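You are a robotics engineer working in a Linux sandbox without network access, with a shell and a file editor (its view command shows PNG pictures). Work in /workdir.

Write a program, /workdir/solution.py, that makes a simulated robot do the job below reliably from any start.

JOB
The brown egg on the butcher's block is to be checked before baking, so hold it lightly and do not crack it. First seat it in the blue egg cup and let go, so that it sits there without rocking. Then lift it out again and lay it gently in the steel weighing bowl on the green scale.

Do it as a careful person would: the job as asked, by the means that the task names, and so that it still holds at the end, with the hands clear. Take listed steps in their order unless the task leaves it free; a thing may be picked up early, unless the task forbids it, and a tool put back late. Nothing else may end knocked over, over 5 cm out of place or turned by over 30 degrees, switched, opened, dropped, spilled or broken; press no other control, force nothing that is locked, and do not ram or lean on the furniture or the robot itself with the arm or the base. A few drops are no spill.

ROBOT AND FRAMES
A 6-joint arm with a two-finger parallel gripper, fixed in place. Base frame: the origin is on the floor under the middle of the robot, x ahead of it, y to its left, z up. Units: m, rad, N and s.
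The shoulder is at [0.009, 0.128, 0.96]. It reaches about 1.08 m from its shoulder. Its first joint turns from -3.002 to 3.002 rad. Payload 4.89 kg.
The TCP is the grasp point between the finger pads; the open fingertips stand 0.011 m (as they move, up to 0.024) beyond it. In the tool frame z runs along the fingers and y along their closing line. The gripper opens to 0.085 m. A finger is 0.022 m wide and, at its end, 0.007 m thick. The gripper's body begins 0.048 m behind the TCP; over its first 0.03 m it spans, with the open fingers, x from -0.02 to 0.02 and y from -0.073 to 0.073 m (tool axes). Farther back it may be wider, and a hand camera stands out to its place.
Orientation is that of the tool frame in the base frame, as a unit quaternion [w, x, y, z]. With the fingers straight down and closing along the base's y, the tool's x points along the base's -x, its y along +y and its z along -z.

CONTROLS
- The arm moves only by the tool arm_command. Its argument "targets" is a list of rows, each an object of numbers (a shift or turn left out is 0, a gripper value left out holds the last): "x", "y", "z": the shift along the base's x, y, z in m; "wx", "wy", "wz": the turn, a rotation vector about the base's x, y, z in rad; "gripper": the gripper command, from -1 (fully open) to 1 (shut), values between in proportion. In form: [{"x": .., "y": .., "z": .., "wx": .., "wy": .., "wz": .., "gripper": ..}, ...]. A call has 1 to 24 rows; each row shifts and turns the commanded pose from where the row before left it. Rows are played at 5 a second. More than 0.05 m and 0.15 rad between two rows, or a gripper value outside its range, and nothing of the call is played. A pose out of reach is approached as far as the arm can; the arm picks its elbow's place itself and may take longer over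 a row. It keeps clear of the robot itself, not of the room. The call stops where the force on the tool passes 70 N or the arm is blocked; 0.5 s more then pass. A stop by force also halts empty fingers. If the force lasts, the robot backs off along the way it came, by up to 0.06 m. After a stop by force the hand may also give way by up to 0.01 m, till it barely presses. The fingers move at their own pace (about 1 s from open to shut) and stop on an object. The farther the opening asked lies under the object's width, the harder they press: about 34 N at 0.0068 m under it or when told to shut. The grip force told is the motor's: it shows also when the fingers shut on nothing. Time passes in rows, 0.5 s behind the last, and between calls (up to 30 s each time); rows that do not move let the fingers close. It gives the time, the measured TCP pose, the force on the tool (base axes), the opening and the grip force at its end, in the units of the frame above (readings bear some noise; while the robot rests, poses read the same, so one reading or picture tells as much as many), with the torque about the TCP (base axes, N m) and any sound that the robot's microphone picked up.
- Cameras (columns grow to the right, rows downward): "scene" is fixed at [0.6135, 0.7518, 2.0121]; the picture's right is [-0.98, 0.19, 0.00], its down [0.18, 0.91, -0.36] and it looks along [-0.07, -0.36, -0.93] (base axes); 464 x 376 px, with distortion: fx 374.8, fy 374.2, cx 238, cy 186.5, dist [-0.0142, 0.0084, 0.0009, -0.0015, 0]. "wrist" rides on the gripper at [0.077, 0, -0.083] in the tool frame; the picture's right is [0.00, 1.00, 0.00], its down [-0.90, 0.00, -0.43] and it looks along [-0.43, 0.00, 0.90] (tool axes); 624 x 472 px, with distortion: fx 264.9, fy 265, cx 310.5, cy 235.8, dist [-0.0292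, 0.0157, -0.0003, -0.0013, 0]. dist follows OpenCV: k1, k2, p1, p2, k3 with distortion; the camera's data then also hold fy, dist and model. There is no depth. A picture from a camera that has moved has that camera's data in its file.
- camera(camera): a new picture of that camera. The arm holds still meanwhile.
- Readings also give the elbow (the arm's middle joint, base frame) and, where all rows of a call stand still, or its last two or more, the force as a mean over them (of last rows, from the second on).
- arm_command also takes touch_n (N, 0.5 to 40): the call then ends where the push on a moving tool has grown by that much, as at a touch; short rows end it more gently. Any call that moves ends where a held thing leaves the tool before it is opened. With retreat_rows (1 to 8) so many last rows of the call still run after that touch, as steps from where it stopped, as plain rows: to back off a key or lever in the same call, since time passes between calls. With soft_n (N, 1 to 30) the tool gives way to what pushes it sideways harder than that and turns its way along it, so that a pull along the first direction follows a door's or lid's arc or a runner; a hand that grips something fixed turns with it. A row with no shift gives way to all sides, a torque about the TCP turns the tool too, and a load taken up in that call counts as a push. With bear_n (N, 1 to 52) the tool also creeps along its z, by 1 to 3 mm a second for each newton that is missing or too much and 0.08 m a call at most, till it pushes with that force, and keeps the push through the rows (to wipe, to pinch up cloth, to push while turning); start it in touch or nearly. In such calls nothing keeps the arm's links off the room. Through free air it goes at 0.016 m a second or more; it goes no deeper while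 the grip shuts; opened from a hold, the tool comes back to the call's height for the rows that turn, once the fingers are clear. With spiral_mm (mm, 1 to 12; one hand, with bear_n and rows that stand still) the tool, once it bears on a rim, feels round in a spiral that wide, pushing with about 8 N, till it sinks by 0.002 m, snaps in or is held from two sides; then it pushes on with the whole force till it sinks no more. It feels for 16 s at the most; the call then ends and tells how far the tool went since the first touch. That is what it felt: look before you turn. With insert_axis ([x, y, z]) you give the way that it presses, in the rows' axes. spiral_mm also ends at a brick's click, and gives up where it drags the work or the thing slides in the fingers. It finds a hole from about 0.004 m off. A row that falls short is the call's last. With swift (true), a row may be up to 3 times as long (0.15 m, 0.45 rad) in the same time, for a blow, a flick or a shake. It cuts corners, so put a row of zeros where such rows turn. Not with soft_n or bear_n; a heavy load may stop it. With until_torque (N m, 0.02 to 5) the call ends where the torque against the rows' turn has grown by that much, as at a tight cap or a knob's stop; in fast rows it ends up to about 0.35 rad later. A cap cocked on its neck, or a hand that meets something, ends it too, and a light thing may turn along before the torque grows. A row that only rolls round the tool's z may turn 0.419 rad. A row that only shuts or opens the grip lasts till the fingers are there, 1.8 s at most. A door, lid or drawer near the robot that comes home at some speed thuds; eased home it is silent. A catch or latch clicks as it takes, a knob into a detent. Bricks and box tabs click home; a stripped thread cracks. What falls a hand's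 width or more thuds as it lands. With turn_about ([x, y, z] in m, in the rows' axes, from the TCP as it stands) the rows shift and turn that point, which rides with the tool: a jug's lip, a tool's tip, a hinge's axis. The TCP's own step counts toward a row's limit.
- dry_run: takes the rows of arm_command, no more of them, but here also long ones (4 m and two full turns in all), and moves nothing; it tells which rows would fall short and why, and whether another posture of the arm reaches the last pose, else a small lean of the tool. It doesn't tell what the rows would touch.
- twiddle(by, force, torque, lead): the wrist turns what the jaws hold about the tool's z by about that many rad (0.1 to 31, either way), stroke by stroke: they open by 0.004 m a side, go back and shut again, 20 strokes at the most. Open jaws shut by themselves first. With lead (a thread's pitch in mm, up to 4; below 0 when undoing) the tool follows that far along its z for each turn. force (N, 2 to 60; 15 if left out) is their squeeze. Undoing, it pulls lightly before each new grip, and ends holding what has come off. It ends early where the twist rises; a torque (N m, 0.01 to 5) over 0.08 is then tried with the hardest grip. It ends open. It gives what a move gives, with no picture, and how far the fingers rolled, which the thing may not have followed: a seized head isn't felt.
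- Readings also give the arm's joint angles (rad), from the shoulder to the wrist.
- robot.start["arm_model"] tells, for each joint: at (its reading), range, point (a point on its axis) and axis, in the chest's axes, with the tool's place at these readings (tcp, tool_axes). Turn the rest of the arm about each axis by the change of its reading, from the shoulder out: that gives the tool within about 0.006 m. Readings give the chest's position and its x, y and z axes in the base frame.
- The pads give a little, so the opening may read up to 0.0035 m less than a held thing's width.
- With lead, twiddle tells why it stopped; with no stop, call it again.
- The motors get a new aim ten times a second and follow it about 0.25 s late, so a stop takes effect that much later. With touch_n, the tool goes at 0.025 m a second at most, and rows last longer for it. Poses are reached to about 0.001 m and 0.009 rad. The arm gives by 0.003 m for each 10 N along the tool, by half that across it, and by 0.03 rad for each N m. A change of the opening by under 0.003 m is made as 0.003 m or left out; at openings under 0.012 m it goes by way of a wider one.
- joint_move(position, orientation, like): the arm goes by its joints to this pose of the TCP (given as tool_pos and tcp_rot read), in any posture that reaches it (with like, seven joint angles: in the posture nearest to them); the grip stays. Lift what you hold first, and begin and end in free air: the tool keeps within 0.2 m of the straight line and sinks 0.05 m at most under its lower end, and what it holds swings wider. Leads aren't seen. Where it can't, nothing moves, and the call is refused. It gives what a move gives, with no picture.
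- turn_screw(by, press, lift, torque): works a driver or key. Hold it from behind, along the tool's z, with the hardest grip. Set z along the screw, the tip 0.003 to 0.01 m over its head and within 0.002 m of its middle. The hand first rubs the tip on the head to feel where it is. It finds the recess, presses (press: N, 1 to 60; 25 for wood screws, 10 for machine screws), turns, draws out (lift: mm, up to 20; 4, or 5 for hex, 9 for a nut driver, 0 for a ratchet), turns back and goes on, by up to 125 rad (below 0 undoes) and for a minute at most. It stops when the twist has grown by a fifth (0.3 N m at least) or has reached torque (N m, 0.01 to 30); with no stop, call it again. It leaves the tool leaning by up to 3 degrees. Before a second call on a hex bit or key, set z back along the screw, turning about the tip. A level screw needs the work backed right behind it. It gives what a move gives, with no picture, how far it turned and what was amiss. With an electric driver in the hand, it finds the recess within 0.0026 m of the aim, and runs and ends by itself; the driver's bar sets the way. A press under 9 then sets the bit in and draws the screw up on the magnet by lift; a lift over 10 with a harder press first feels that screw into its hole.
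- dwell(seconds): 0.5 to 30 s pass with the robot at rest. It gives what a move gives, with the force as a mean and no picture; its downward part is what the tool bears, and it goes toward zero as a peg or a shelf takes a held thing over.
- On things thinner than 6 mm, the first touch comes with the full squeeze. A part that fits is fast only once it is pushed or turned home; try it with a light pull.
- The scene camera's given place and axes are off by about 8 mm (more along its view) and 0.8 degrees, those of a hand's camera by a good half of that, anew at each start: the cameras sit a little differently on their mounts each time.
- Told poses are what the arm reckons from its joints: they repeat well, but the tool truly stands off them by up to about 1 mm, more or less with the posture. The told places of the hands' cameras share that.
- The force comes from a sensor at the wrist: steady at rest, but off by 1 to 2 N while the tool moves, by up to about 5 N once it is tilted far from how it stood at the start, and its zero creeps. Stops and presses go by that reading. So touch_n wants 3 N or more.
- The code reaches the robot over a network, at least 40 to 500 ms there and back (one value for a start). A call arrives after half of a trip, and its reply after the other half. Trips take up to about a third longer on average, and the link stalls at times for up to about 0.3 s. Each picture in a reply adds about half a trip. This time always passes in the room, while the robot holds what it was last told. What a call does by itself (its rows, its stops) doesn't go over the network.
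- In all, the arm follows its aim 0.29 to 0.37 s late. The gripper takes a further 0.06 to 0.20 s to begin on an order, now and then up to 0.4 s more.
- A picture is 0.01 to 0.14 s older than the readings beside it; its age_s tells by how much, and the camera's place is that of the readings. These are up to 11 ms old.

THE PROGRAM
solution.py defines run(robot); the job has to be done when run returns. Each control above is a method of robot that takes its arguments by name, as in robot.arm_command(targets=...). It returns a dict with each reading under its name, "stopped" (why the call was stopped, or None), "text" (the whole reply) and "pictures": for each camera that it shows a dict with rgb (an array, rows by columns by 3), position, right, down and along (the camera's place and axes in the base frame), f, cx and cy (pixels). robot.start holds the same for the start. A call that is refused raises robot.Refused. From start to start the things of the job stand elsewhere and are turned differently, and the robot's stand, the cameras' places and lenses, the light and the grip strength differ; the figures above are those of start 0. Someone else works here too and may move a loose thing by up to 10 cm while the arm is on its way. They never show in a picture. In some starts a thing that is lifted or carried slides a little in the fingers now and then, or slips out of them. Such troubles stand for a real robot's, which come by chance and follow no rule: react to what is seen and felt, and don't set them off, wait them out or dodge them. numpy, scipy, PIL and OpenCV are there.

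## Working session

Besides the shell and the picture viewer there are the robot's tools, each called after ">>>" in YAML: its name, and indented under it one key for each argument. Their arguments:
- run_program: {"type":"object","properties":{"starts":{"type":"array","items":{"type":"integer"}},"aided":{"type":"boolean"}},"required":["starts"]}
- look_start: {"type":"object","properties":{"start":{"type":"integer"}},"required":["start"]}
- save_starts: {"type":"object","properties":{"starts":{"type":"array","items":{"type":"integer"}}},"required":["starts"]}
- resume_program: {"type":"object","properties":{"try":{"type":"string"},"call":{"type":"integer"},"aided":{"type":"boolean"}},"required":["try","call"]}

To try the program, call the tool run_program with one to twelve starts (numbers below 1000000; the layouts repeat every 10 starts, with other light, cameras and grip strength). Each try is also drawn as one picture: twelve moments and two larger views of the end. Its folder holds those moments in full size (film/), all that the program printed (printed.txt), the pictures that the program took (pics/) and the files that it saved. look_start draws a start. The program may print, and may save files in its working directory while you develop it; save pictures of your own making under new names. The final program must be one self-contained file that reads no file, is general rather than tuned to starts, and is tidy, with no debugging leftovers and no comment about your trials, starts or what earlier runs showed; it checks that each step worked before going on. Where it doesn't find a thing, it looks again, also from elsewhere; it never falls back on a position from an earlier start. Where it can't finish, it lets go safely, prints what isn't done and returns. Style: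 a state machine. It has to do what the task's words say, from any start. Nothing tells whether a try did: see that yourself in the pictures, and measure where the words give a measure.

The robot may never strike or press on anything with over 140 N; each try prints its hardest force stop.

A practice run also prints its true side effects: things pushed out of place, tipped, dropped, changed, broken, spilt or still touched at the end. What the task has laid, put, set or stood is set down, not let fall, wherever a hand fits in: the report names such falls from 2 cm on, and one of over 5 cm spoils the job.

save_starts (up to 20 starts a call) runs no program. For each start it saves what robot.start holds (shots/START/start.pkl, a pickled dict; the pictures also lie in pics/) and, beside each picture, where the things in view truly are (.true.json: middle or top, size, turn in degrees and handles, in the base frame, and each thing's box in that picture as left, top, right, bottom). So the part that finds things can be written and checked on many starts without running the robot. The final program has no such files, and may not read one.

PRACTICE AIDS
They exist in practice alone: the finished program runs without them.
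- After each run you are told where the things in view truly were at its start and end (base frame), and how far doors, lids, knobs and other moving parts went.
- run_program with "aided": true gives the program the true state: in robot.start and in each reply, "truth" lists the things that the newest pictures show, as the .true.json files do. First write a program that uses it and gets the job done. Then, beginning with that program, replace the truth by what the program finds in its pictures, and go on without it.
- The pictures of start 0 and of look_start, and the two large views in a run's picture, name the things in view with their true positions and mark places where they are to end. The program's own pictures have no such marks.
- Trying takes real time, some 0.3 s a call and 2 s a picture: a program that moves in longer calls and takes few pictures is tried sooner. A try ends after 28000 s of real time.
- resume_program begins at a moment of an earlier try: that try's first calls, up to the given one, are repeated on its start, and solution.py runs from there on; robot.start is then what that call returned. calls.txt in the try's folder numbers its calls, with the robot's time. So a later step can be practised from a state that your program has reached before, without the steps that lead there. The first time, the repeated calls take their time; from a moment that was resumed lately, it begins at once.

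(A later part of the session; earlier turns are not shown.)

```bash
cd /workdir/runs; cut -c1-170 010_start41/out.txt | grep -v ' pic ' ; echo; grep -v '^   ' 010_start20/out.txt | cut -c1-170 | head -20; tail -5 010_start20/out.txt
```

```text
== survey
   1 arm 2   t 1.1 [0.1305, 0.3657, 1.2903] h180 t0 F [-0.3, -0.1, 0.6] 0.0853 0.1 in [-472. -143.  342.] 0 
   2 arm 20   t 5.8 [0.653, 0.1832, 1.2903] h180 t0 F [-0.7, -0.7, 0.5] 0.0853 0.0 in [ 50.  40. 342.] 0 
   3 arm 4   t 7.4 [0.652, 0.1835, 1.2901] h-163 t5 F [-0.1, 0.2, 1.0] 0.0853 0.1 in [  7.  52. 344.] 0 
   4 arm 4   t 8.8 [0.6991, 0.1979, 1.289] h-163 t5 F [-0.4, 0.2, 0.3] 0.0853 0.1 in [ 57.  53. 347.] 0 
 > survey table None None None  held None true egg [0.602 0.223 0.948] 0
survey: the arm fell short (None)
== recover
   5 arm 2  W62.0 t 10.3 [0.6994, 0.1979, 1.2889] h-163 t5 F [-0.7, -0.6, 0.3] 0.0626 0.0 in [ 57.  54. 347.] 0 
 > recover table None None None  held None true egg [0.602 0.223 0.948] 0
== survey
   6 arm 3   t 11.6 [0.6529, 0.1833, 1.29] h-163 t5 F [0.3, -0.8, 1.3] 0.0626 0.0 in [  8.  53. 344.] 0 
   7 arm 3   t 12.8 [0.6991, 0.1971, 1.2893] h-163 t5 F [0.1, 0.4, 1.0] 0.0626 0.0 in [ 56.  54. 347.] 0 
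 > survey table None None None  held None true egg [0.602 0.223 0.948] 0
survey: the arm fell short (None)
== recover
   8 arm 2  W62.0 t 13.9 [0.699, 0.1971, 1.2892] h-163 t5 F [-0.3, 0.4, 1.2] 0.0626 0.0 in [ 56.  54. 347.] 0 
 > recover table None None None  held None true egg [0.602 0.223 0.948] 0
== survey
   9 arm 3   t 15.2 [0.6524, 0.1837, 1.29] h-163 t5 F [-0.5, -0.6, 0.9] 0.0626 0.1 in [  8.  53. 344.] 0 
   10 arm 3   t 16.4 [0.6989, 0.1975, 1.2886] h-163 t5 F [-0.7, 0.2, 0.2] 0.0626 0.1 in [ 56.  53. 346.] 0 
 > survey table None None None  held None true egg [0.602 0.223 0.948] 0
survey: the arm fell short (None)
== recover
   11 arm 2  W62.0 t 17.5 [0.6987, 0.1973, 1.2887] h-163 t5 F [-0.5, 0.1, 1.3] 0.0626 0.0 in [ 56.  54. 346.] 0 
 > recover table None None None  held None true egg [0.602 0.223 0.948] 0
== survey
   12 arm 3   t 18.8 [0.653, 0.1836, 1.2904] h-163 t5 F [-0.2, 0.0, 0.8] 0.0626 0.2 in [  8.  52. 344.] 0 
   13 arm 3   t 20.0 [0.6989, 0.1982, 1.2897] h-163 t5 F [0.1, 0.0, 0.2] 0.0626 0.0 in [ 57.  52. 348.] 0 
 > survey table None None None  held None true egg [0.602 0.223 0.948] 0
survey: the arm fell short (None)
== recover
   14 arm 2  W62.0 t 21.1 [0.6985, 0.198, 1.2896] h-163 t5 F [0.2, 0.1, 0.6] 0.0626 0.0 in [ 55.  51. 348.] 0 
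 > recover table None None None  held None true egg [0.602 0.223 0.948] 0
== survey
   15 arm 3   t 22.4 [0.6527, 0.1832, 1.2896] h-163 t5 F [0.2, 0.3, 1.1] 0.0626 0.1 in [  7.  52. 344.] 0 
   16 arm 3   t 23.6 [0.7009, 0.1985, 1.2888] h-163 t5 F [-0.1, 0.1, 0.5] 0.0626 0.0 in [ 59.  53. 347.] 0 
   17 arm 2   t 24.5 [0.702, 0.1983, 1.2879] h-163 t5 F [-0.3, 0.0, 1.5] 0.0626 0.0 in [ 61.  53. 346.] 0 
   19 arm 3   t 26.1 [0.6526, 0.1836, 1.2903] h-163 t4 F [-0.5, -0.3, 1.2] 0.0626 0.0 in [ 10.  54. 344.] 0 
   20 arm 14   t 29.6 [0.6523, 0.1832, 1.2901] h113 t25 F [-0.8, 0.0, -0.4] 0.0626 0.1 in [-94. -30. 334.] 0 
   21 arm 5   t 31.5 [0.7121, 0.094, 1.2896] h113 t25 F [0.0, 0.2, 0.1] 0.0626 0.1 in [  5. -52. 378.] 0 
   23 arm 5   t 33.4 [0.6531, 0.1835, 1.2904] h113 t25 F [-0.3, -0.1, -0.1] 0.0626 0.0 in [-93. -31. 334.] 0 
   24 arm 15   t 37.1 [0.6517, 0.1828, 1.2906] h23 t40 F [-0.4, -0.3, 0.9] 0.0626 0.1 in [-244.  -56.  242.] 0 
   25 arm 5   t 38.8 [0.6538, 0.0864, 1.2905] h23 t40 F [-0.7, -0.5, 0.5] 0.0626 0.1 in [-214. -146.  267.] 0 
   27 arm 7   t 41.1 [0.626, 0.254, 1.2892] h39 t38 F [-0.7, -0.3, 0.7] 0.0626 0.1 in [-240.    9.  245.] 0 
 > survey table 0.9196 None None  held None true egg [0.602 0.223 0.948] 0
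== find_bowl
   30 arm 3   t 44.5 [0.6261, 0.2537, 1.3305] h39 t38 F [-0.3, -0.1, -0.3] 0.0626 0.1 in [-266.    8.  278.] 0 
   31 arm 16   t 48.4 [0.2959, 0.5417, 1.3305] h79 t45 F [-0.4, 0.2, -0.9] 0.0626 0.1 in [-449.  363.   94.] 0 
   33 arm 18   t 62.0 [0.6533, 0.1828, 1.2896] h79 t45 F [-1.5, 0.1, -0.1] 0.0626 0.0 in [-221.  -58.  262.] 0 
 > find_bowl table 0.9196 None None bowl[[0.5 0.2 0.2] sc0.86 lean0] held None true egg [0.602 0.223 0.948] 0
== find_cup
   34 arm 10   t 65.1 [0.5997, 0.2977, 1.0591] h42 t40 F [-0.8, 0.0, 1.1] 0.0626 0.0 in [-108.   57.   54.] 0 
 > find_cup table 0.9191 None cup[[ 0.2  0.3 -1.2] sc0.97 lean0]  held None true egg [0.602 0.223 0.948] 0
== find_egg
   36 arm 6   t 73.6 [0.5499, 0.1884, 1.059] h34 t40 F [-0.4, -0.2, 0.2] 0.0626 0.0 in [-23.   1. 125.] 0 
 > find_egg table 0.919 egg[[-0.2 -0.1 -0.2] sc0.89 lean6] cup[[ 0.2  0.3 -1.2] sc0.97 lean0]  held None true egg [0.602 0.223 0.948] 0
== pick_up
   38 arm 1  W62.0 t 76.7 [0.5498, 0.1883, 1.059] h34 t40 F [-0.3, 0.0, 0.1] 0.0626 0.0 in [-23.   1. 125.] 0 
   39 arm 7   t 78.8 [0.6008, 0.2225, 1.0137] h35 t0 F [-0.7, -0.1, 0.9] 0.0626 0.2 in [ 1.  0. 66.] 0 
 > watch_egg table 0.919 egg[[ 0.6  0.1 -0.4] sc0.87 lean0] cup[[ 0.2  0.3 -1.2] sc0.97 lean0]  held None true egg [0.602 0.223 0.948] 0
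   41 arm 2   t 80.1 [0.6032, 0.2231, 1.0035] h34 t0 F [-0.3, 0.6, 1.5] 0.0626 0.1 in [-1. -1. 55.] 0 
   42 arm 2   t 81.2 [0.6021, 0.2234, 1.0026] h34 t0 F [-0.6, -0.2, 1.4] 0.0626 0.1 in [-0.  0. 55.] 0 
   43 arm 10 T  t 84.0 [0.6031, 0.2233, 0.9588] h34 t0 F [0.0, -0.3, 1.0] 0.0626 0.0 in [-1. -0. 11.] 0 
 > watch_egg table 0.919 egg[[ 0.4  0.5 -0.6] sc0.93 lean0] cup[[ 0.2  0.3 -1.2] sc0.97 lean0]  held None true egg [0.602 0.223 0.948] 0
   45 arm 2   t 85.3 [0.603, 0.2233, 0.9578] h35 t0 F [-0.2, 0.3, 1.1] 0.0626 0.0 in [-1. -0. 10.] 0 
   46 arm 2   t 86.4 [0.6021, 0.2233, 0.9579] h34 t0 F [-0.1, 0.0, 1.3] 0.0626 0.1 in [-0.  0. 10.] 0 
   47 arm 2  W45.0 t 88.0 [0.6021, 0.2233, 0.9579] h34 t0 F [0.1, -0.1, 0.8] 0.0452 0.1 in [-0.  0. 10.] 0 
   48 arm 3  W39.0 t 94.1 [0.6021, 0.2233, 0.958] h34 t0 F [0.1, -0.4, 0.9] 0.0422 4.8 in [ 0. -1. 10.] 1 
   49 arm 4   t 95.6 [0.6022, 0.2238, 0.9933] h34 t0 F [0.1, 0.2, -0.1] 0.0422 5.4 in [-0. -0.  9.] 1 
   50 arm 4   t 97.1 [0.6017, 0.2224, 1.0294] h35 t0 F [-0.1, -0.4, -0.3] 0.0422 5.1 in [-0. -1.  9.] 1 
 > pick_up table 0.919 egg[[  1.4   0.5 -72.6] sc0.93 lean0] cup[[ 0.2  0.3 -1.2] sc0.97 lean0]  held [ 0.3  0.  10.6] true egg [0.601 0.223 1.02 ] 1
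== seat
   51 arm 4   t 98.8 [0.6041, 0.302, 1.0296] h42 t0 F [-0.2, 0.6, -0.2] 0.0422 5.6 in [-0. -0. 10.] 1 
 > measure_hold table 0.919 egg[[-0.2  0.1 -1.1] sc0.85 lean1] cup[[ 0.2  0.3 -1.2] sc0.97 lean0]  held [-0.2 -0.2 10.7] true egg [0.604 0.302 1.02 ] 1
 > sight_cup table 0.919 egg[[-0.2  0.1 -1.1] sc0.85 lean1] cup[[0.  0.5 0.3] sc0.96 lean0]  held [-0.2 -0.2 10.7] true egg [0.604 0.302 1.02 ] 1
   53 arm 5   t 100.8 [0.6485, 0.3401, 1.0187] h42 t0 F [-0.4, 0.0, 0.0] 0.0422 5.0 in [-0. -0. 10.] 1 
   54 arm 2   t 101.9 [0.6486, 0.34, 1.0196] h42 t-0 F [-0.1, -0.6, -0.2] 0.0422 5.0 in [-0. -0. 10.] 1 
 > measure_hold table 0.919 egg[[ 1.7  1.3 -0.3] sc0.83 lean1] cup[[0.  0.5 0.3] sc0.96 lean0]  held [ 1.7 -0.3  9.9] true egg [0.648 0.34  1.01 ] 1
   56 arm 2   t 103.2 [0.6466, 0.3393, 1.0141] h42 t0 F [-0.1, 0.2, 0.3] 0.0422 4.9 in [-1. -0.  9.] 1 
   57 arm 2   t 104.4 [0.6475, 0.3391, 1.0141] h42 t0 F [0.0, -0.1, 1.0] 0.0422 5.2 in [-0. -0.  9.] 1 
   58 arm 6 T  t 106.3 [0.6467, 0.339, 0.9958] h42 t0 F [-0.5, -0.8, -0.3] 0.0422 5.8 in [-1. -1.  9.] 2 
   59 arm 19 T  t 108.7 [0.6468, 0.3392, 0.9902] h42 t0 F [0.3, -0.6, 1.6] 0.0422 5.7 in [-1. -0.  9.] 1 stopped in row 9: the force on the tool changed by as much a
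   60 arm 5  W47.0 t 110.6 [0.6468, 0.3392, 0.9902] h42 t0 F [-0.2, -0.8, 1.2] 0.0469 0.0 in [ 1. -0. 10.] 6 
   61 arm 2  W62.0 t 112.1 [0.6468, 0.3392, 0.9902] h42 t0 F [0.0, -0.7, 1.2] 0.0615 0.1 in [ 1. -0. 10.] 6 
   62 arm 6   t 114.0 [0.6465, 0.3392, 1.0454] h42 t0 F [-0.5, 0.2, 0.2] 0.0615 0.1 in [ 1. -0. 65.] 6 
 > seat table 0.919 egg[[0.9 0.6 0.3] sc0.00 lean1] cup[[1.  0.5 0.3] sc0.96 lean0]  held [ 1.7 -0.3  9.9] true egg [0.647 0.34  0.98 ] 6
== check_seat
 > watch_egg table 0.919 egg[[ 0.6  1.1 -1. ] sc0.86 lean3] cup[[1.  0.5 0.3] sc0.96 lean0]  held [ 1.7 -0.3  9.9] true egg [0.647 0.34  0.98 ] 6
   64 dwe 0   t 116.4 [0.6465, 0.3392, 1.0453] h42 t0 F [-0.5, 0.5, -0.1] 0.0615 0.1 in [ 1. -0. 65.] 6 
 > watch_egg table 0.919 egg[[ 0.6  1.1 -1. ] sc0.86 lean3] cup[[1.  0.5 0.3] sc0.96 lean0]  held [ 1.7 -0.3  9.9] true egg [0.647 0.34  0.98 ] 6
 > check_seat table 0.919 egg[[ 0.6  1.1 -1. ] sc0.86 lean3] cup[[ 0.6  1.1 -1. ] sc0.00 lean0]  held [ 1.7 -0.3  9.9] true egg [0.647 0.34  0.98 ] 6
== pick_up
   66 arm 1  W62.0 t 117.6 [0.6465, 0.3392, 1.0453] h42 t0 F [-0.6, 0.4, -0.2] 0.0615 0.1 in [ 1. -0. 65.] 6 
   67 arm 12   t 120.7 [0.6475, 0.3421, 1.0443] h112 t-0 F [0.3, -0.5, 1.2] 0.0615 0.1 in [-1. -1. 64.] 6 
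 > watch_egg table 0.919 egg[[-0.2  1.3 -0.9] sc0.78 lean1] cup[[ 0.6  1.1 -1. ] sc0.00 lean0]  held [ 1.7 -0.3  9.9] true egg [0.647 0.34  0.98 ] 6
   69 arm 2   t 122.0 [0.6472, 0.341, 1.034] h112 t0 F [-0.6, -0.1, 1.4] 0.0615 0.0 in [-1. -1. 54.] 6 
   70 arm 2   t 123.2 [0.6462, 0.341, 1.0349] h112 t-0 F [-0.3, 0.1, 1.1] 0.0615 0.1 in [-1.  1. 55.] 6 
   71 arm 10 T  t 125.9 [0.6475, 0.3409, 0.9936] h112 t-0 F [0.0, -0.2, 1.0] 0.0615 0.0 in [-1. -1. 14.] 6 
 > watch_egg table 0.919 egg[[-0.2  1.9 -1.1] sc0.88 lean3] cup[[ 0.6  1.1 -1. ] sc0.00 lean0]  held [ 1.7 -0.3  9.9] true egg [0.647 0.34  0.98 ] 6
   73 arm 2   t 127.2 [0.6467, 0.342, 0.9937] h112 t0 F [0.7, -0.2, 0.9] 0.0615 0.0 in [-2. -1. 14.] 6 
   74 arm 2   t 128.4 [0.6467, 0.3422, 0.9923] h112 t-0 F [0.0, -0.2, 0.7] 0.0615 0.0 in [-2. -0. 12.] 6 
   75 arm 2  W45.0 t 129.9 [0.6466, 0.3422, 0.9924] h112 t-0 F [-0.2, 0.1, 0.8] 0.0449 0.0 in [-2. -0. 12.] 6 
   76 arm 12 T  t 132.5 [0.6464, 0.342, 0.9894] h112 t0 F [0.1, 0.3, 2.0] 0.0449 0.1 in [-2. -0.  9.] 6 stopped in row 10: the force on the tool changed by as much 
   77 arm 2   t 133.7 [0.6463, 0.3418, 0.9906] h112 t0 F [0.3, 0.3, 1.5] 0.0449 0.0 in [-2. -0. 11.] 6 
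   78 arm 3  W39.0 t 135.2 [0.6464, 0.3419, 0.9906] h112 t0 F [0.3, 0.8, 0.4] 0.0408 4.6 in [-2. -0. 11.] 6 
   79 arm 5   t 136.9 [0.6465, 0.3416, 1.0352] h112 t0 F [0.0, 0.5, 0.0] 0.0408 4.4 in [-2. -0. 10.] 6 
 > pick_up table 0.919 egg[[ -0.2   1.9 -46.1] sc0.88 lean3] cup[[ 0.6  1.1 -1. ] sc0.00 lean0]  held [-0.2  0.4 11.7] true egg [0.647 0.34  1.025] 6
== lay
   80 arm 6   t 138.8 [0.585, 0.3869, 1.1636] h95 t20 F [-0.5, -0.9, -1.2] 0.0408 4.5 in [-2. -1. 11.] 14 
   81 arm 6   t 140.8 [0.5232, 0.4306, 1.2924] h78 t40 F [-1.1, 0.1, -1.1] 0.0408 4.1 in [-2. -0. 11.] 34 
   82 arm 6   t 142.7 [0.4427, 0.545, 1.2932] h78 t40 F [-1.5, -0.4, -0.9] 0.0408 4.1 in [-1. -1. 11.] 34 
   83 arm 6   t 144.6 [0.3635, 0.6592, 1.2917] h78 t40 F [-1.3, 0.3, -0.3] 0.0408 3.7 in [-2. -1. 11.] 34 
 > measure_hold table 0.919 egg[[ 0.9  0.7 -2.2] sc0.88 lean37] cup[[ 0.6  1.1 -1. ] sc0.00 lean0]  held [-2.6  0.  13.4] true egg [0.364 0.665 1.282] 34
   85 arm 24 T  t 150.3 [0.3776, 0.7296, 1.2017] h78 t40 F [-1.4, -0.1, -1.1] 0.0408 3.9 in [-2. -1. 11.] 34 
   86 arm 6 T  t 152.3 [0.3789, 0.7306, 1.1844] h78 t40 F [-1.6, 0.2, -0.7] 0.0408 4.4 in [-2.  0. 11.] 34 
   87 arm 20 T  t 155.4 [0.379, 0.7298, 1.1749] h78 t40 F [-0.9, -0.1, 1.5] 0.0408 3.9 in [-2. -1. 10.] 35 stopped in row 13: the force on the tool changed by as much 
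   88 arm 5  W47.0 t 157.3 [0.379, 0.7298, 1.1749] h78 t40 F [-1.0, 0.0, -0.2] 0.0469 0.0 in [-24.  -3.  -1.] 94 
   89 arm 2  W62.0 t 158.9 [0.379, 0.7298, 1.1749] h78 t40 F [-1.2, 0.2, -0.2] 0.0615 0.0 in [-24.  -4.  -1.] 93 
   90 arm 10   t 161.6 [0.3704, 0.6904, 1.2883] h78 t40 F [-0.6, 0.2, -0.6] 0.0615 0.1 in [-66.  -3. 112.] 93 
 > lay table 0.919 egg[[ 9.4 24.3  3. ] sc0.00 lean37] cup[[ 0.6  1.1 -1. ] sc0.00 lean0] bowl[[ 0.5  0.4 -0.7] sc0.79 lean0] held [-2.6  0.  13.4] true egg [0.371 0.712 
== check_bowl
   91 dwe 0   t 163.7 [0.3703, 0.6905, 1.2882] h78 t40 F [-1.2, 0.1, -0.5] 0.0615 0.1 in [-66.  -3. 112.] 93 
   93 dwe 0   t 166.6 [0.3703, 0.6905, 1.2882] h78 t40 F [-0.7, 0.3, -0.5] 0.0615 0.1 in [-66.  -3. 112.] 93 
 > check_bowl table 0.919 egg[[ 9.4 24.3  3. ] sc0.00 lean37] cup[[ 0.6  1.1 -1. ] sc0.00 lean0]  held [-2.6  0.  13.4] true egg [0.371 0.712 1.16 ] 93
== finish
   95 arm 21   t 172.3 [0.6519, 0.1827, 1.2901] h29 t40 F [-0.3, -0.4, 0.5] 0.0615 0.0 in [ -72. -600.  104.] 93 
Done: the egg sat still in the blue cup and now lies in the weighing bowl.
 > finish table 0.919 egg[[ 9.4 24.3  3. ] sc0.00 lean37] cup[[ 0.6  1.1 -1. ] sc0.00 lean0]  held [-2.6  0.  13.4] true egg [0.371 0.712 1.16 ] 93
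OFFSET [ -4.  -3. -48.]

== survey
 > survey table None None None  held None true egg [0.939 0.489 0.948] 0
survey: the arm fell short (None)
== recover
 > recover table None None None  held None true egg [0.939 0.489 0.948] 0
== survey
 > survey table None None None  held None true egg [0.939 0.489 0.948] 0
survey: the arm fell short (None)
== recover
 > recover table None None None  held None true egg [0.939 0.489 0.948] 0
== survey
 > survey table None None None  held None true egg [0.939 0.489 0.948] 0
survey: the arm fell short (None)
== recover
 > recover table None None None  held None true egg [0.939 0.489 0.948] 0
== survey
 > survey table None None None  held None true egg [0.939 0.489 0.948] 0
survey: the arm fell short (None)
== recover
 > recover table None None None  held None true egg [0.939 0.489 0.948] 0
   27 arm 14   t 42.9 [0.6518, 0.1833, 1.2896] h110 t23 F [-0.6, -0.5, -0.2] 0.0624 0.0 in [ 43. 373. 390.] 0 
   28 arm 13   t 46.4 [0.6527, 0.1825, 1.2902] h29 t40 F [0.2, 1.3, -0.3] 0.0624 0.1 in [  86. -125.  520.] 0 
Not done: the egg was neither seated in the blue cup nor laid in the bowl.
 > finish table None None None  held None true egg [0.939 0.489 0.948] 0
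OFFSET [ 514. -226. -260.]
```

```bash
cd /workdir/dev && cat part1.py
```

```text
"""Seat the brown egg in the blue egg cup, let go, then lay it in the steel weighing bowl.

Things are found by matching the outlines of their shapes to the edges in the pictures. The
wrist camera's place on the hand and the height of the block are worked out at each start.
Units are metres, radians and newtons; places are in the robot's base frame.
"""
import functools
import itertools
from collections import Counter, deque, namedtuple

import cv2
import numpy as np
from scipy.ndimage import gaussian_filter1d
from scipy.optimize import least_squares
from scipy.spatial.transform import Rotation

UP = np.array([0.0, 0.0, 1.0])

# The robot.
SHOULDER = np.array([0.06, 0.0, 0.96])   # where the first two joint axes cross
ARM_REACH = 0.795                        # shoulder to first wrist joint, elbow still bent
ARM_OFFSET = 0.134                       # of the wrist from the plane of the arm
WRIST_LENGTH = 0.1
HAND_LENGTH = 0.242
ROLL_LIMIT = 2.95
FULL_GAP = 0.085
FINGERTIP = 0.0215                       # beyond the TCP with an egg between the fingers
PAD_HALF_WIDTH = 0.011

# The things.
EGG_WIDTH, EGG_LENGTH, EGG_TAPER = 0.042, 0.057, 0.12
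EGG_WAIST = 0.0033                       # from the middle to the widest part, toward the blunt end
EGG_LIES_AT = np.radians(98)             # its axis from the vertical when it lies on its side
CUP_RADIUS, CUP_HEIGHT = 0.0236, 0.048
SEAT_HEIGHT = 0.012                      # the middle of the seated egg over the cup's rim
BOWL_RADIUS, BOWL_DEPTH = 0.1225, 0.068

# The handling.
WIDE_GAP, NEAR_GAP, HOLD_GAP = 0.062, 0.045, 0.039
TOUCH = 3.0
HOVER = 0.055
CARRY_HEIGHT = 0.1                       # the egg's middle over the block
LOOK_TILT = LAY_TILT = np.radians(40)
EASY_TURN = np.radians(12)               # heading less bearing with the camera on the far side
HUB_BEARING, HUB_RADIUS = 0.3, 0.62      # open space ahead of the robot, for large turns
SURVEY_HEIGHT = SHOULDER[2] + 0.33
SURE = 0.62                              # a likeness that shadows and wood patches stay under

# Where to look over the block from: bearing less the hub's, radius, heading less bearing, tilt.
FIRST_LOOKS = ((0, 0.68, 180, 5), (-9, 0.66, 105, 25), (-9, 0.6, 15, 40), (7, 0.62, 15, 38))
OTHER_LOOKS = ((-22, 0.66, 15, 30), (0, 0.8, 15, 40), (12, 0.66, 15, 35), (0, 0.5, 15, 25))


class Trouble(Exception):
    """A step did not go as planned."""


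# ---------------------------------------------------------------------------------- geometry

def unit(vectors):
    return vectors / np.linalg.norm(vectors, axis=-1, keepdims=True)


def level(angle):
    return np.array([np.cos(angle), np.sin(angle), 0.0])


def wrap(angle):
    return (angle + np.pi) % (2 * np.pi) - np.pi


def bearing(point):
    return np.arctan2(point[1] - SHOULDER[1], point[0] - SHOULDER[0])


def apart(a, b):
    """Distance as seen from above."""
    return np.linalg.norm((a - b)[..., :2], axis=-1)


def at_height(point, z):
    return np.array([point[0], point[1], z])


def lean(axis):
    return np.arccos(np.clip(axis[2], -1, 1))


class Pose(namedtuple('Pose', 'position heading tilt')):
    """A tool pose with a level closing line.

    The camera's side of the hand faces the heading; a positive tilt swings the fingers from
    straight down toward it.
    """

    @property
    def axes(self):
        ahead, cos, sin = level(self.heading), np.cos(self.tilt), np.sin(self.tilt)
        return np.column_stack([ahead * cos + UP * sin, level(self.heading - np.pi / 2),
                                ahead * sin - UP * cos])

    @property
    def unwound(self):
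        """The heading, counted from the end of the last joint's range."""
        end = bearing(self.position) - 0.2
        return end + (self.heading - end) % (2 * np.pi)

    def at(self, position):
        return self._replace(position=position)

    def shifted(self, shift):
        return self.at(self.position + shift)

    def raised_to(self, z):
        return self.at(at_height(self.position, max(z, self.position[2])))

    def reachable(self):
        x, _, z = self.axes.T
        wrist = self.position - HAND_LENGTH * z
        first = bearing(wrist) - np.arcsin(min(ARM_OFFSET / apart(wrist, SHOULDER), 1))
        link = unit(np.cross(z, level(first + np.pi / 2)))
        span = wrist - WRIST_LENGTH * link - SHOULDER
        return (0.3 < np.hypot(span @ level(first), span[2]) < ARM_REACH
                and np.arccos(np.clip(-link @ x, -1, 1)) < ROLL_LIMIT)

    def way_to(self, goal, step=0.035, turn=0.12):
        swing, nod = goal.unwound - self.unwound, goal.tilt - self.tilt
        shift = goal.position - self.position
        count = int(max(np.linalg.norm(shift) / step, np.hypot(swing, nod) / turn)) + 1
        return [Pose(self.position + s * shift, self.heading + s * swing, self.tilt + s * nod)
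                for s in np.arange(1, count + 1) / count]


# ------------------------------------------------------------------------------------ shapes

# A shape is turned from a profile of (radius, height) points; a body is a shape's place.
Shape = namedtuple('Shape', 'profile has_colour')
Body = namedtuple('Body', 'centre axis score', defaults=(UP, 0.0))


def is_brown(colours):
    red, green, blue = np.median(colours, axis=0) + 8
    return 0.36 * red < green < 0.95 * red and blue < green + 2


def is_blue(colours):
    red, green, blue = colours.T
    return np.mean((blue > 1.25 * red + 4) & (blue > 1.05 * green)) > 0.3


def egg_profile():
    t = np.sin(np.linspace(-np.pi / 2, np.pi / 2, 121))
    return np.column_stack([EGG_WIDTH / 2 * np.sqrt(1 - t * t) * (1 - EGG_TAPER * t),
                            EGG_LENGTH / 2 * t])


EGG = Shape(egg_profile(), is_brown)
CUP = Shape(np.array([[CUP_RADIUS, -0.0005], [0.0185, -0.024], [0.0205, -CUP_HEIGHT]]), is_blue)
BOWL = Shape(np.array([[BOWL_RADIUS, 0.0]]), lambda colours: True)


def farthest(shape, axis, directions):
    """The shape's points that lie farthest along the directions, from its centre."""
    along = directions @ axis
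    across = directions - along[..., None] * axis
    size = np.linalg.norm(across, axis=-1) + 1e-9
    best = shape.profile[np.argmax(np.stack([size, along], -1) @ shape.profile.T, -1)]
    return across * (best[..., 0] / size)[..., None] + best[..., 1, None] * axis


def egg_height(axis):
    """How high the egg's middle is over a level surface that it touches."""
    return -farthest(EGG, axis, -UP)[2]


def outline(view, shape, centres, axis, count):
    """Points on the outline that the view sees, and the outward normals there."""
    sight = (centres - view.place)[..., None, :]
    distance = np.linalg.norm(sight, axis=-1, keepdims=True)
    sight = sight / distance
    first = unit(np.cross(view.axes[:, 1], sight))
    turns = np.arange(count)[:, None] * 2 * np.pi / count
    normals = ring = np.cos(turns) * first + np.sin(turns) * np.cross(sight, first)
    for _ in range(3):
        points = farthest(shape, axis, normals)
        slope = (points * ring).sum(-1, keepdims=True) / (
            distance + (points * sight).sum(-1, keepdims=True))
        normals = unit(ring - slope * sight)
    return centres[..., None, :] + farthest(shape, axis, normals), normals


# ------------------------------------------------------------------------------------ vision

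def sample(image, pixels):
    rows = pixels.reshape(-1, pixels.shape[-2], 2).astype(np.float32)
    parts = [cv2.remap(image, rows[i:i + 30000], None, cv2.INTER_LINEAR,
                       borderMode=cv2.BORDER_REPLICATE) for i in range(0, len(rows), 30000)]
    return np.concatenate(parts).reshape(pixels.shape[:-1] + image.shape[2:])


class View:
    """A picture with its camera. The mount is the shift and turn that correct the camera."""

    def __init__(self, picture, mount=np.zeros(6)):
        self.rgb = np.ascontiguousarray(picture['rgb'], np.uint8)
        self.focal = np.array([picture['f'], picture.get('fy', picture['f'])])
        self.middle = np.array([picture['cx'], picture['cy']])
        self.lens = np.array(picture.get('dist', np.zeros(5)), float)
        self.told_place = np.array(picture['position'], float)
        self.told_axes = Rotation.from_matrix(
            np.column_stack([picture[k] for k in ('right', 'down', 'along')])).as_matrix()
        self.remount(mount)
        smooth = cv2.GaussianBlur(self.rgb.astype(np.float32), (0, 0), 0.7)
        red, green, blue = cv2.split(np.log(smooth + 25))
        self.tones = cv2.merge([(red + green + blue) / 3, 1.5 * (red - blue),
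                                2 * (2 * green - red - blue)])   # lightness, warmth, greenness
        self.shown = np.zeros(red.shape, np.float32)
        self.shown[3:-3, 3:-3] = 1

    def remount(self, mount):
        self.place = self.told_place + self.told_axes @ mount[:3]
        self.axes = self.told_axes @ Rotation.from_rotvec(mount[3:]).as_matrix()

    def project(self, points):
        local = (points - self.place) @ self.axes
        x, y = np.moveaxis(np.clip(local[..., :2] / np.maximum(local[..., 2:], 1e-3), -2, 2), -1, 0)
        k1, k2, p1, p2, k3 = self.lens
        r = x * x + y * y
        bend = 1 + r * (k1 + r * (k2 + r * k3))
        return self.middle + self.focal * np.stack(
            [x * bend + 2 * p1 * x * y + p2 * (r + 2 * x * x),
             y * bend + 2 * p2 * x * y + p1 * (r + 2 * y * y)], -1)

    def on_level(self, pixels, z):
        """Where the pixels' rays come down to a height."""
        flat = (pixels.reshape(-1, 1, 2) - self.middle) / self.focal
        ideal = cv2.undistortPoints(flat, np.eye(3), self.lens)[:, 0]
        rays = np.column_stack([ideal, np.ones(len(ideal))]) @ self.axes.T
        return self.place + rays * (z - self.place[2]) / np.minimum(rays[:, 2:], -1e-3)

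    def pixel_size(self, point):
        return np.linalg.norm(point - self.place) / self.focal[0]

    def shows(self, pixels):
        return sample(self.shown, pixels) > 0.99

    def hide(self, corners):
        hull = cv2.convexHull(self.project(corners).round().astype(np.int32))
        cv2.fillConvexPoly(self.shown, hull, 0)

    def edge_field(self, blur):
        """Each pixel's edge direction (as a doubled angle), and whether it is shown."""
        dx, dy = cv2.Sobel(self.tones, -1, 1, 0) / 8, cv2.Sobel(self.tones, -1, 0, 1) / 8
        xx, xy, yy = (dx * dx).sum(2), (dx * dy).sum(2), (dy * dy).sum(2)
        weight = self.shown / (xx + yy + 0.02 ** 2)
        field = cv2.merge([(xx - yy) * weight, 2 * xy * weight, self.shown])
        return cv2.GaussianBlur(field, (0, 0), blur)

    def marks(self):
        """Places in the picture that can be recognised in others, and their descriptions."""
        grey = cv2.createCLAHE(3.0, (6, 6)).apply(cv2.cvtColor(self.rgb, cv2.COLOR_RGB2GRAY))
        sift = cv2.SIFT_create(2500, contrastThreshold=0.02, enable_precise_upscale=True)
        return sift.detectAndCompute(grey, self.shown.astype(np.uint8))


def calibrate(views):
    """The camera's mount and the block's height under which the views' wood grain agrees."""
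    marked = [(view, *view.marks) for view in views if len(view.marks[0]) > 10]
    pairs = []
    for (one, keys, codes), (two, other_keys, other_codes) in itertools.combinations(marked, 2):
        good = [best for best, second in cv2.BFMatcher().knnMatch(codes, other_codes, k=2)
                if best.distance < 0.8 * second.distance]
        if good:
            pairs.append((one, two, np.array([keys[m.queryIdx].pt for m in good]),
                          np.array([other_keys[m.trainIdx].pt for m in good])))

    def misses(z):
        return [apart(one.on_level(a, z), two.on_level(b, z)) for one, two, a, b in pairs]

    def errors(guess, kept):
        for view in views:
            view.remount(guess[:6])
        slips = [(two.project(one.on_level(a[keep], guess[6])) - b[keep]).ravel()
                 for (one, two, a, b), keep in zip(pairs, kept) if keep.any()]
        return np.concatenate(slips + [guess[:3] / 0.01, guess[3:6] / 0.02])

    heights = SHOULDER[2] + np.arange(-0.45, 0.2, 0.005)
    votes = [sum(np.exp(-(miss / 0.02) ** 2).sum() for miss in misses(z)) for z in heights]
    guess = np.append(np.zeros(6), heights[np.argmax(votes)])
    for gate in (0.03, 0.006, 0.002):
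        kept = [miss < gate for miss in misses(guess[6])]
        if sum(keep.sum() for keep in kept) < 60:
            raise Trouble('the pictures do not show enough of the block')
        guess = least_squares(errors, guess, args=(kept,), loss='soft_l1', f_scale=0.4,
                              x_scale=0.01).x
        errors(guess, kept)
    return guess[:6], guess[6]


def likeness(views, shape, centres, axis, blur=0.8, count=24):
    """For each centre, how closely edges follow the shape's outline: 0 by chance, 1 at best."""
    agreed, seen = np.zeros(len(centres)), np.zeros(len(centres))
    for view in views:
        pixels = view.project(centres)
        inside = np.flatnonzero(((pixels > 0) & (pixels < view.rgb.shape[1::-1])).all(1))
        if not inside.size:
            continue
        # Centres that are close together share one outline.
        cell = np.linalg.norm(centres[inside] - view.place, axis=1).min() / 15
        cells = np.rint(centres[inside] / [cell, cell, cell / 4]) @ [1, 2 ** 12, 2 ** 24]
        _, first, member = np.unique(cells, return_index=True, return_inverse=True)
        points, normals = outline(view, shape, centres[inside[first]], axis, count)
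        ring = view.project(points)
        onward = view.project(points + 1e-3 * np.cross(normals, unit(points - view.place))) - ring
        doubled = 2 * np.arctan2(onward[..., 1], onward[..., 0]).astype(np.float32)
        ring = (ring - pixels[inside[first], None]).astype(np.float32)
        found = sample(view.edge_field(blur), pixels[inside, None].astype(np.float32) + ring[member])
        agreed[inside] -= (found[..., 0] * np.cos(doubled)[member]
                           + found[..., 1] * np.sin(doubled)[member]).mean(1)
        seen[inside] += found[..., 2].mean(1)
    return agreed / np.maximum(seen, 0.5 + 0.25 * len(views))


def refine(views, shape, body, shifts, swing=0.0, above=-np.inf):
    """Fit a body to the edges near its outline.

    The rows of shifts, and swing, say how far it is likely to be off. Parts of the outline
    lower than above are left out.
    """
    count = 96

    def edges(view, body, offsets):
        points, normals = outline(view, shape, body.centre, body.axis, count)
        pixels = view.project(points[:, None] + normals[:, None] * offsets[:, None])
        step = np.linalg.norm(pixels[:, 1] - pixels[:, 0], axis=1).mean() + 1e-3
        tones = gaussian_filter1d(sample(view.tones, pixels), 1, axis=0, mode='wrap')
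        change = gaussian_filter1d(tones, np.clip(0.7 / step, 0.7, 8), axis=1, order=1) / step
        if shape is CUP:
            size = np.maximum(change[..., 1] + 0.5 * change[..., 0], 0)
        else:
            size = np.linalg.norm(change, axis=-1)
        shown = view.shows(pixels) & (points[:, 2:] > above)
        return points, normals, size / (size + 0.03), shown, step

    # First try all shifts on a lattice.
    spans = 2 * np.linalg.norm(shifts, axis=1)
    pitch = max(min(view.pixel_size(body.centre) for view in views), spans.max() / 12)
    lattice = np.stack(np.meshgrid(*[np.arange(-(span // pitch), span // pitch + 1) * 2 * pitch / span
                                     for span in spans]), -1).reshape(-1, 3)
    offsets = np.arange(-40, 41) * pitch / 2
    votes = np.zeros(len(lattice))
    for view in views:
        _, normals, strength, shown, step = edges(view, body, offsets)
        ridges = strength - gaussian_filter1d(strength, min(4 / step, 20), axis=1)
        index = np.rint(lattice @ shifts @ normals.T * 2 / pitch).astype(int) + 40
        votes += gaussian_filter1d(ridges * shown, 1, axis=1)[
            np.arange(count), np.clip(index, 0, 80)].mean(1)
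    state = np.append(lattice[np.argmax(votes * (1 - 0.01 * (lattice ** 2).sum(1)))], [0, 0])

    # Then draw the outline to the nearest edges.
    pivots = np.linalg.svd(body.axis[None])[2][1:] * swing

    def placed(state):
        return Body(body.centre + state[:3] @ shifts,
                    Rotation.from_rotvec(state[3:] @ pivots).apply(body.axis))

    steps = np.arange(-32, 33) / 4
    for window in (4, 3, 2, 1.5, 1.5):
        now, stiffness, pull = placed(state), np.eye(5), -state
        for view in views:
            size = view.pixel_size(now.centre)
            points, normals, strength, shown, _ = edges(view, now, steps * size)
            crest = np.ones_like(shown)
            for side in (1, -1):
                crest &= (strength >= np.roll(strength, side, 1)) & np.roll(shown, side, 1)
            worth = crest * strength * np.exp(-0.5 * (steps / window) ** 2)
            levers = np.cross(points - now.centre, normals)
            slopes = np.column_stack([normals @ shifts.T, levers @ pivots.T]) / size
            weighted = slopes.T * worth.max(1) / 2
            stiffness, pull = stiffness + weighted @ slopes, pull + weighted @ steps[worth.argmax(1)]
        state = state + np.linalg.solve(stiffness, pull)
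    centre, axis, _ = placed(state)
    return Body(centre, axis, likeness(views, shape, centre[None], axis, count=count)[0])


def coloured(views, shape, body):
    """Whether the body has the shape's colour in most of the views that show it."""
    verdicts = []
    for view in views:
        rays = outline(view, shape, body.centre, body.axis, 24)[0] - body.centre
        pixels = view.project(body.centre + rays * np.array([0.3, 0.55, 0.75, 0.9])[:, None, None])
        colours = sample(view.rgb, pixels)[view.shows(pixels)].astype(float)
        if len(colours) > 40:
            verdicts.append(shape.has_colour(colours))
    return 2 * sum(verdicts) > len(verdicts)


def search(views, shape, trials, shifts, swing=0.0, blur=0.8):
    """The likeliest bodies, best first. Each trial is an array of centres with one axis."""
    width = shape.profile[:, 0].max()
    peaks = []
    for centres, axis in trials:
        scores = likeness(views, shape, centres, axis, blur)
        for _ in range(8):
            best = scores.argmax()
            peaks.append(Body(centres[best], axis, scores[best]))
            scores[np.linalg.norm(centres - centres[best], axis=1) < width] = -1
    peaks.sort(key=lambda body: -body.score)
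    found = []
    for peak in peaks:
        rivals = sum(np.linalg.norm(peak.centre - body.centre) < width for body in found)
        if len(found) < 12 and rivals < 4 and peak.score > 0.25 and coloured(views, shape, peak):
            found.append(refine(views, shape, peak, shifts, swing))
    return sorted(found, key=lambda body: -body.score)


def patch(middle, radius, pitch):
    """A level lattice of points round a middle."""
    ticks = np.arange(-radius, radius, pitch)
    points = np.stack(np.meshgrid(ticks, ticks, 0.0), -1).reshape(-1, 3)
    return middle + points[np.linalg.norm(points, axis=1) < radius]


def search_eggs(views, middle, radius):
    """Eggs that stand, lie or sit in a cup on the level surface round a middle."""
    spots = patch(middle, radius, 1.8 * min(view.pixel_size(middle) for view in views))
    axes = [UP] + [UP * np.cos(EGG_LIES_AT) + level(turn) * np.sin(EGG_LIES_AT)
                   for turn in np.arange(12) * np.pi / 6]
    trials = [(spots + UP * egg_height(axis), axis) for axis in axes]
    trials.append((spots + UP * (CUP_HEIGHT + SEAT_HEIGHT), UP))
    return search(views, EGG, trials, np.diag([0.002, 0.002, 0.0005]), swing=0.05)


def search_cups(views, middle, radius):
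    """Blue cups that stand on the level surface round a middle."""
    spots = patch(middle, radius, 1.8 * min(view.pixel_size(middle) for view in views))
    return search(views, CUP, [(spots + UP * CUP_HEIGHT, UP)], np.diag([0.002, 0.002, 0.0005]))


def search_bowls(view, table):
    """Bowl rims anywhere in one view, at any height that a scale may have."""
    rows, columns = view.shown.shape
    pixels = np.stack(np.meshgrid(np.arange(0.0, columns, 3), np.arange(0.0, rows, 3)), -1)
    depths = (view.place[2] - table - 0.06) * 0.975 ** np.arange(60)
    centres = np.concatenate([view.on_level(pixels, view.place[2] - depth) for depth in depths
                              if view.place[2] - depth < table + 0.4])
    centres = centres[apart(centres, SHOULDER) < 1.1]
    distance = view.place[2] - table
    return search([view], BOWL, [(centres, UP)], np.diag([0.01, 0.01, 0.02]) * distance, blur=1.5)
```

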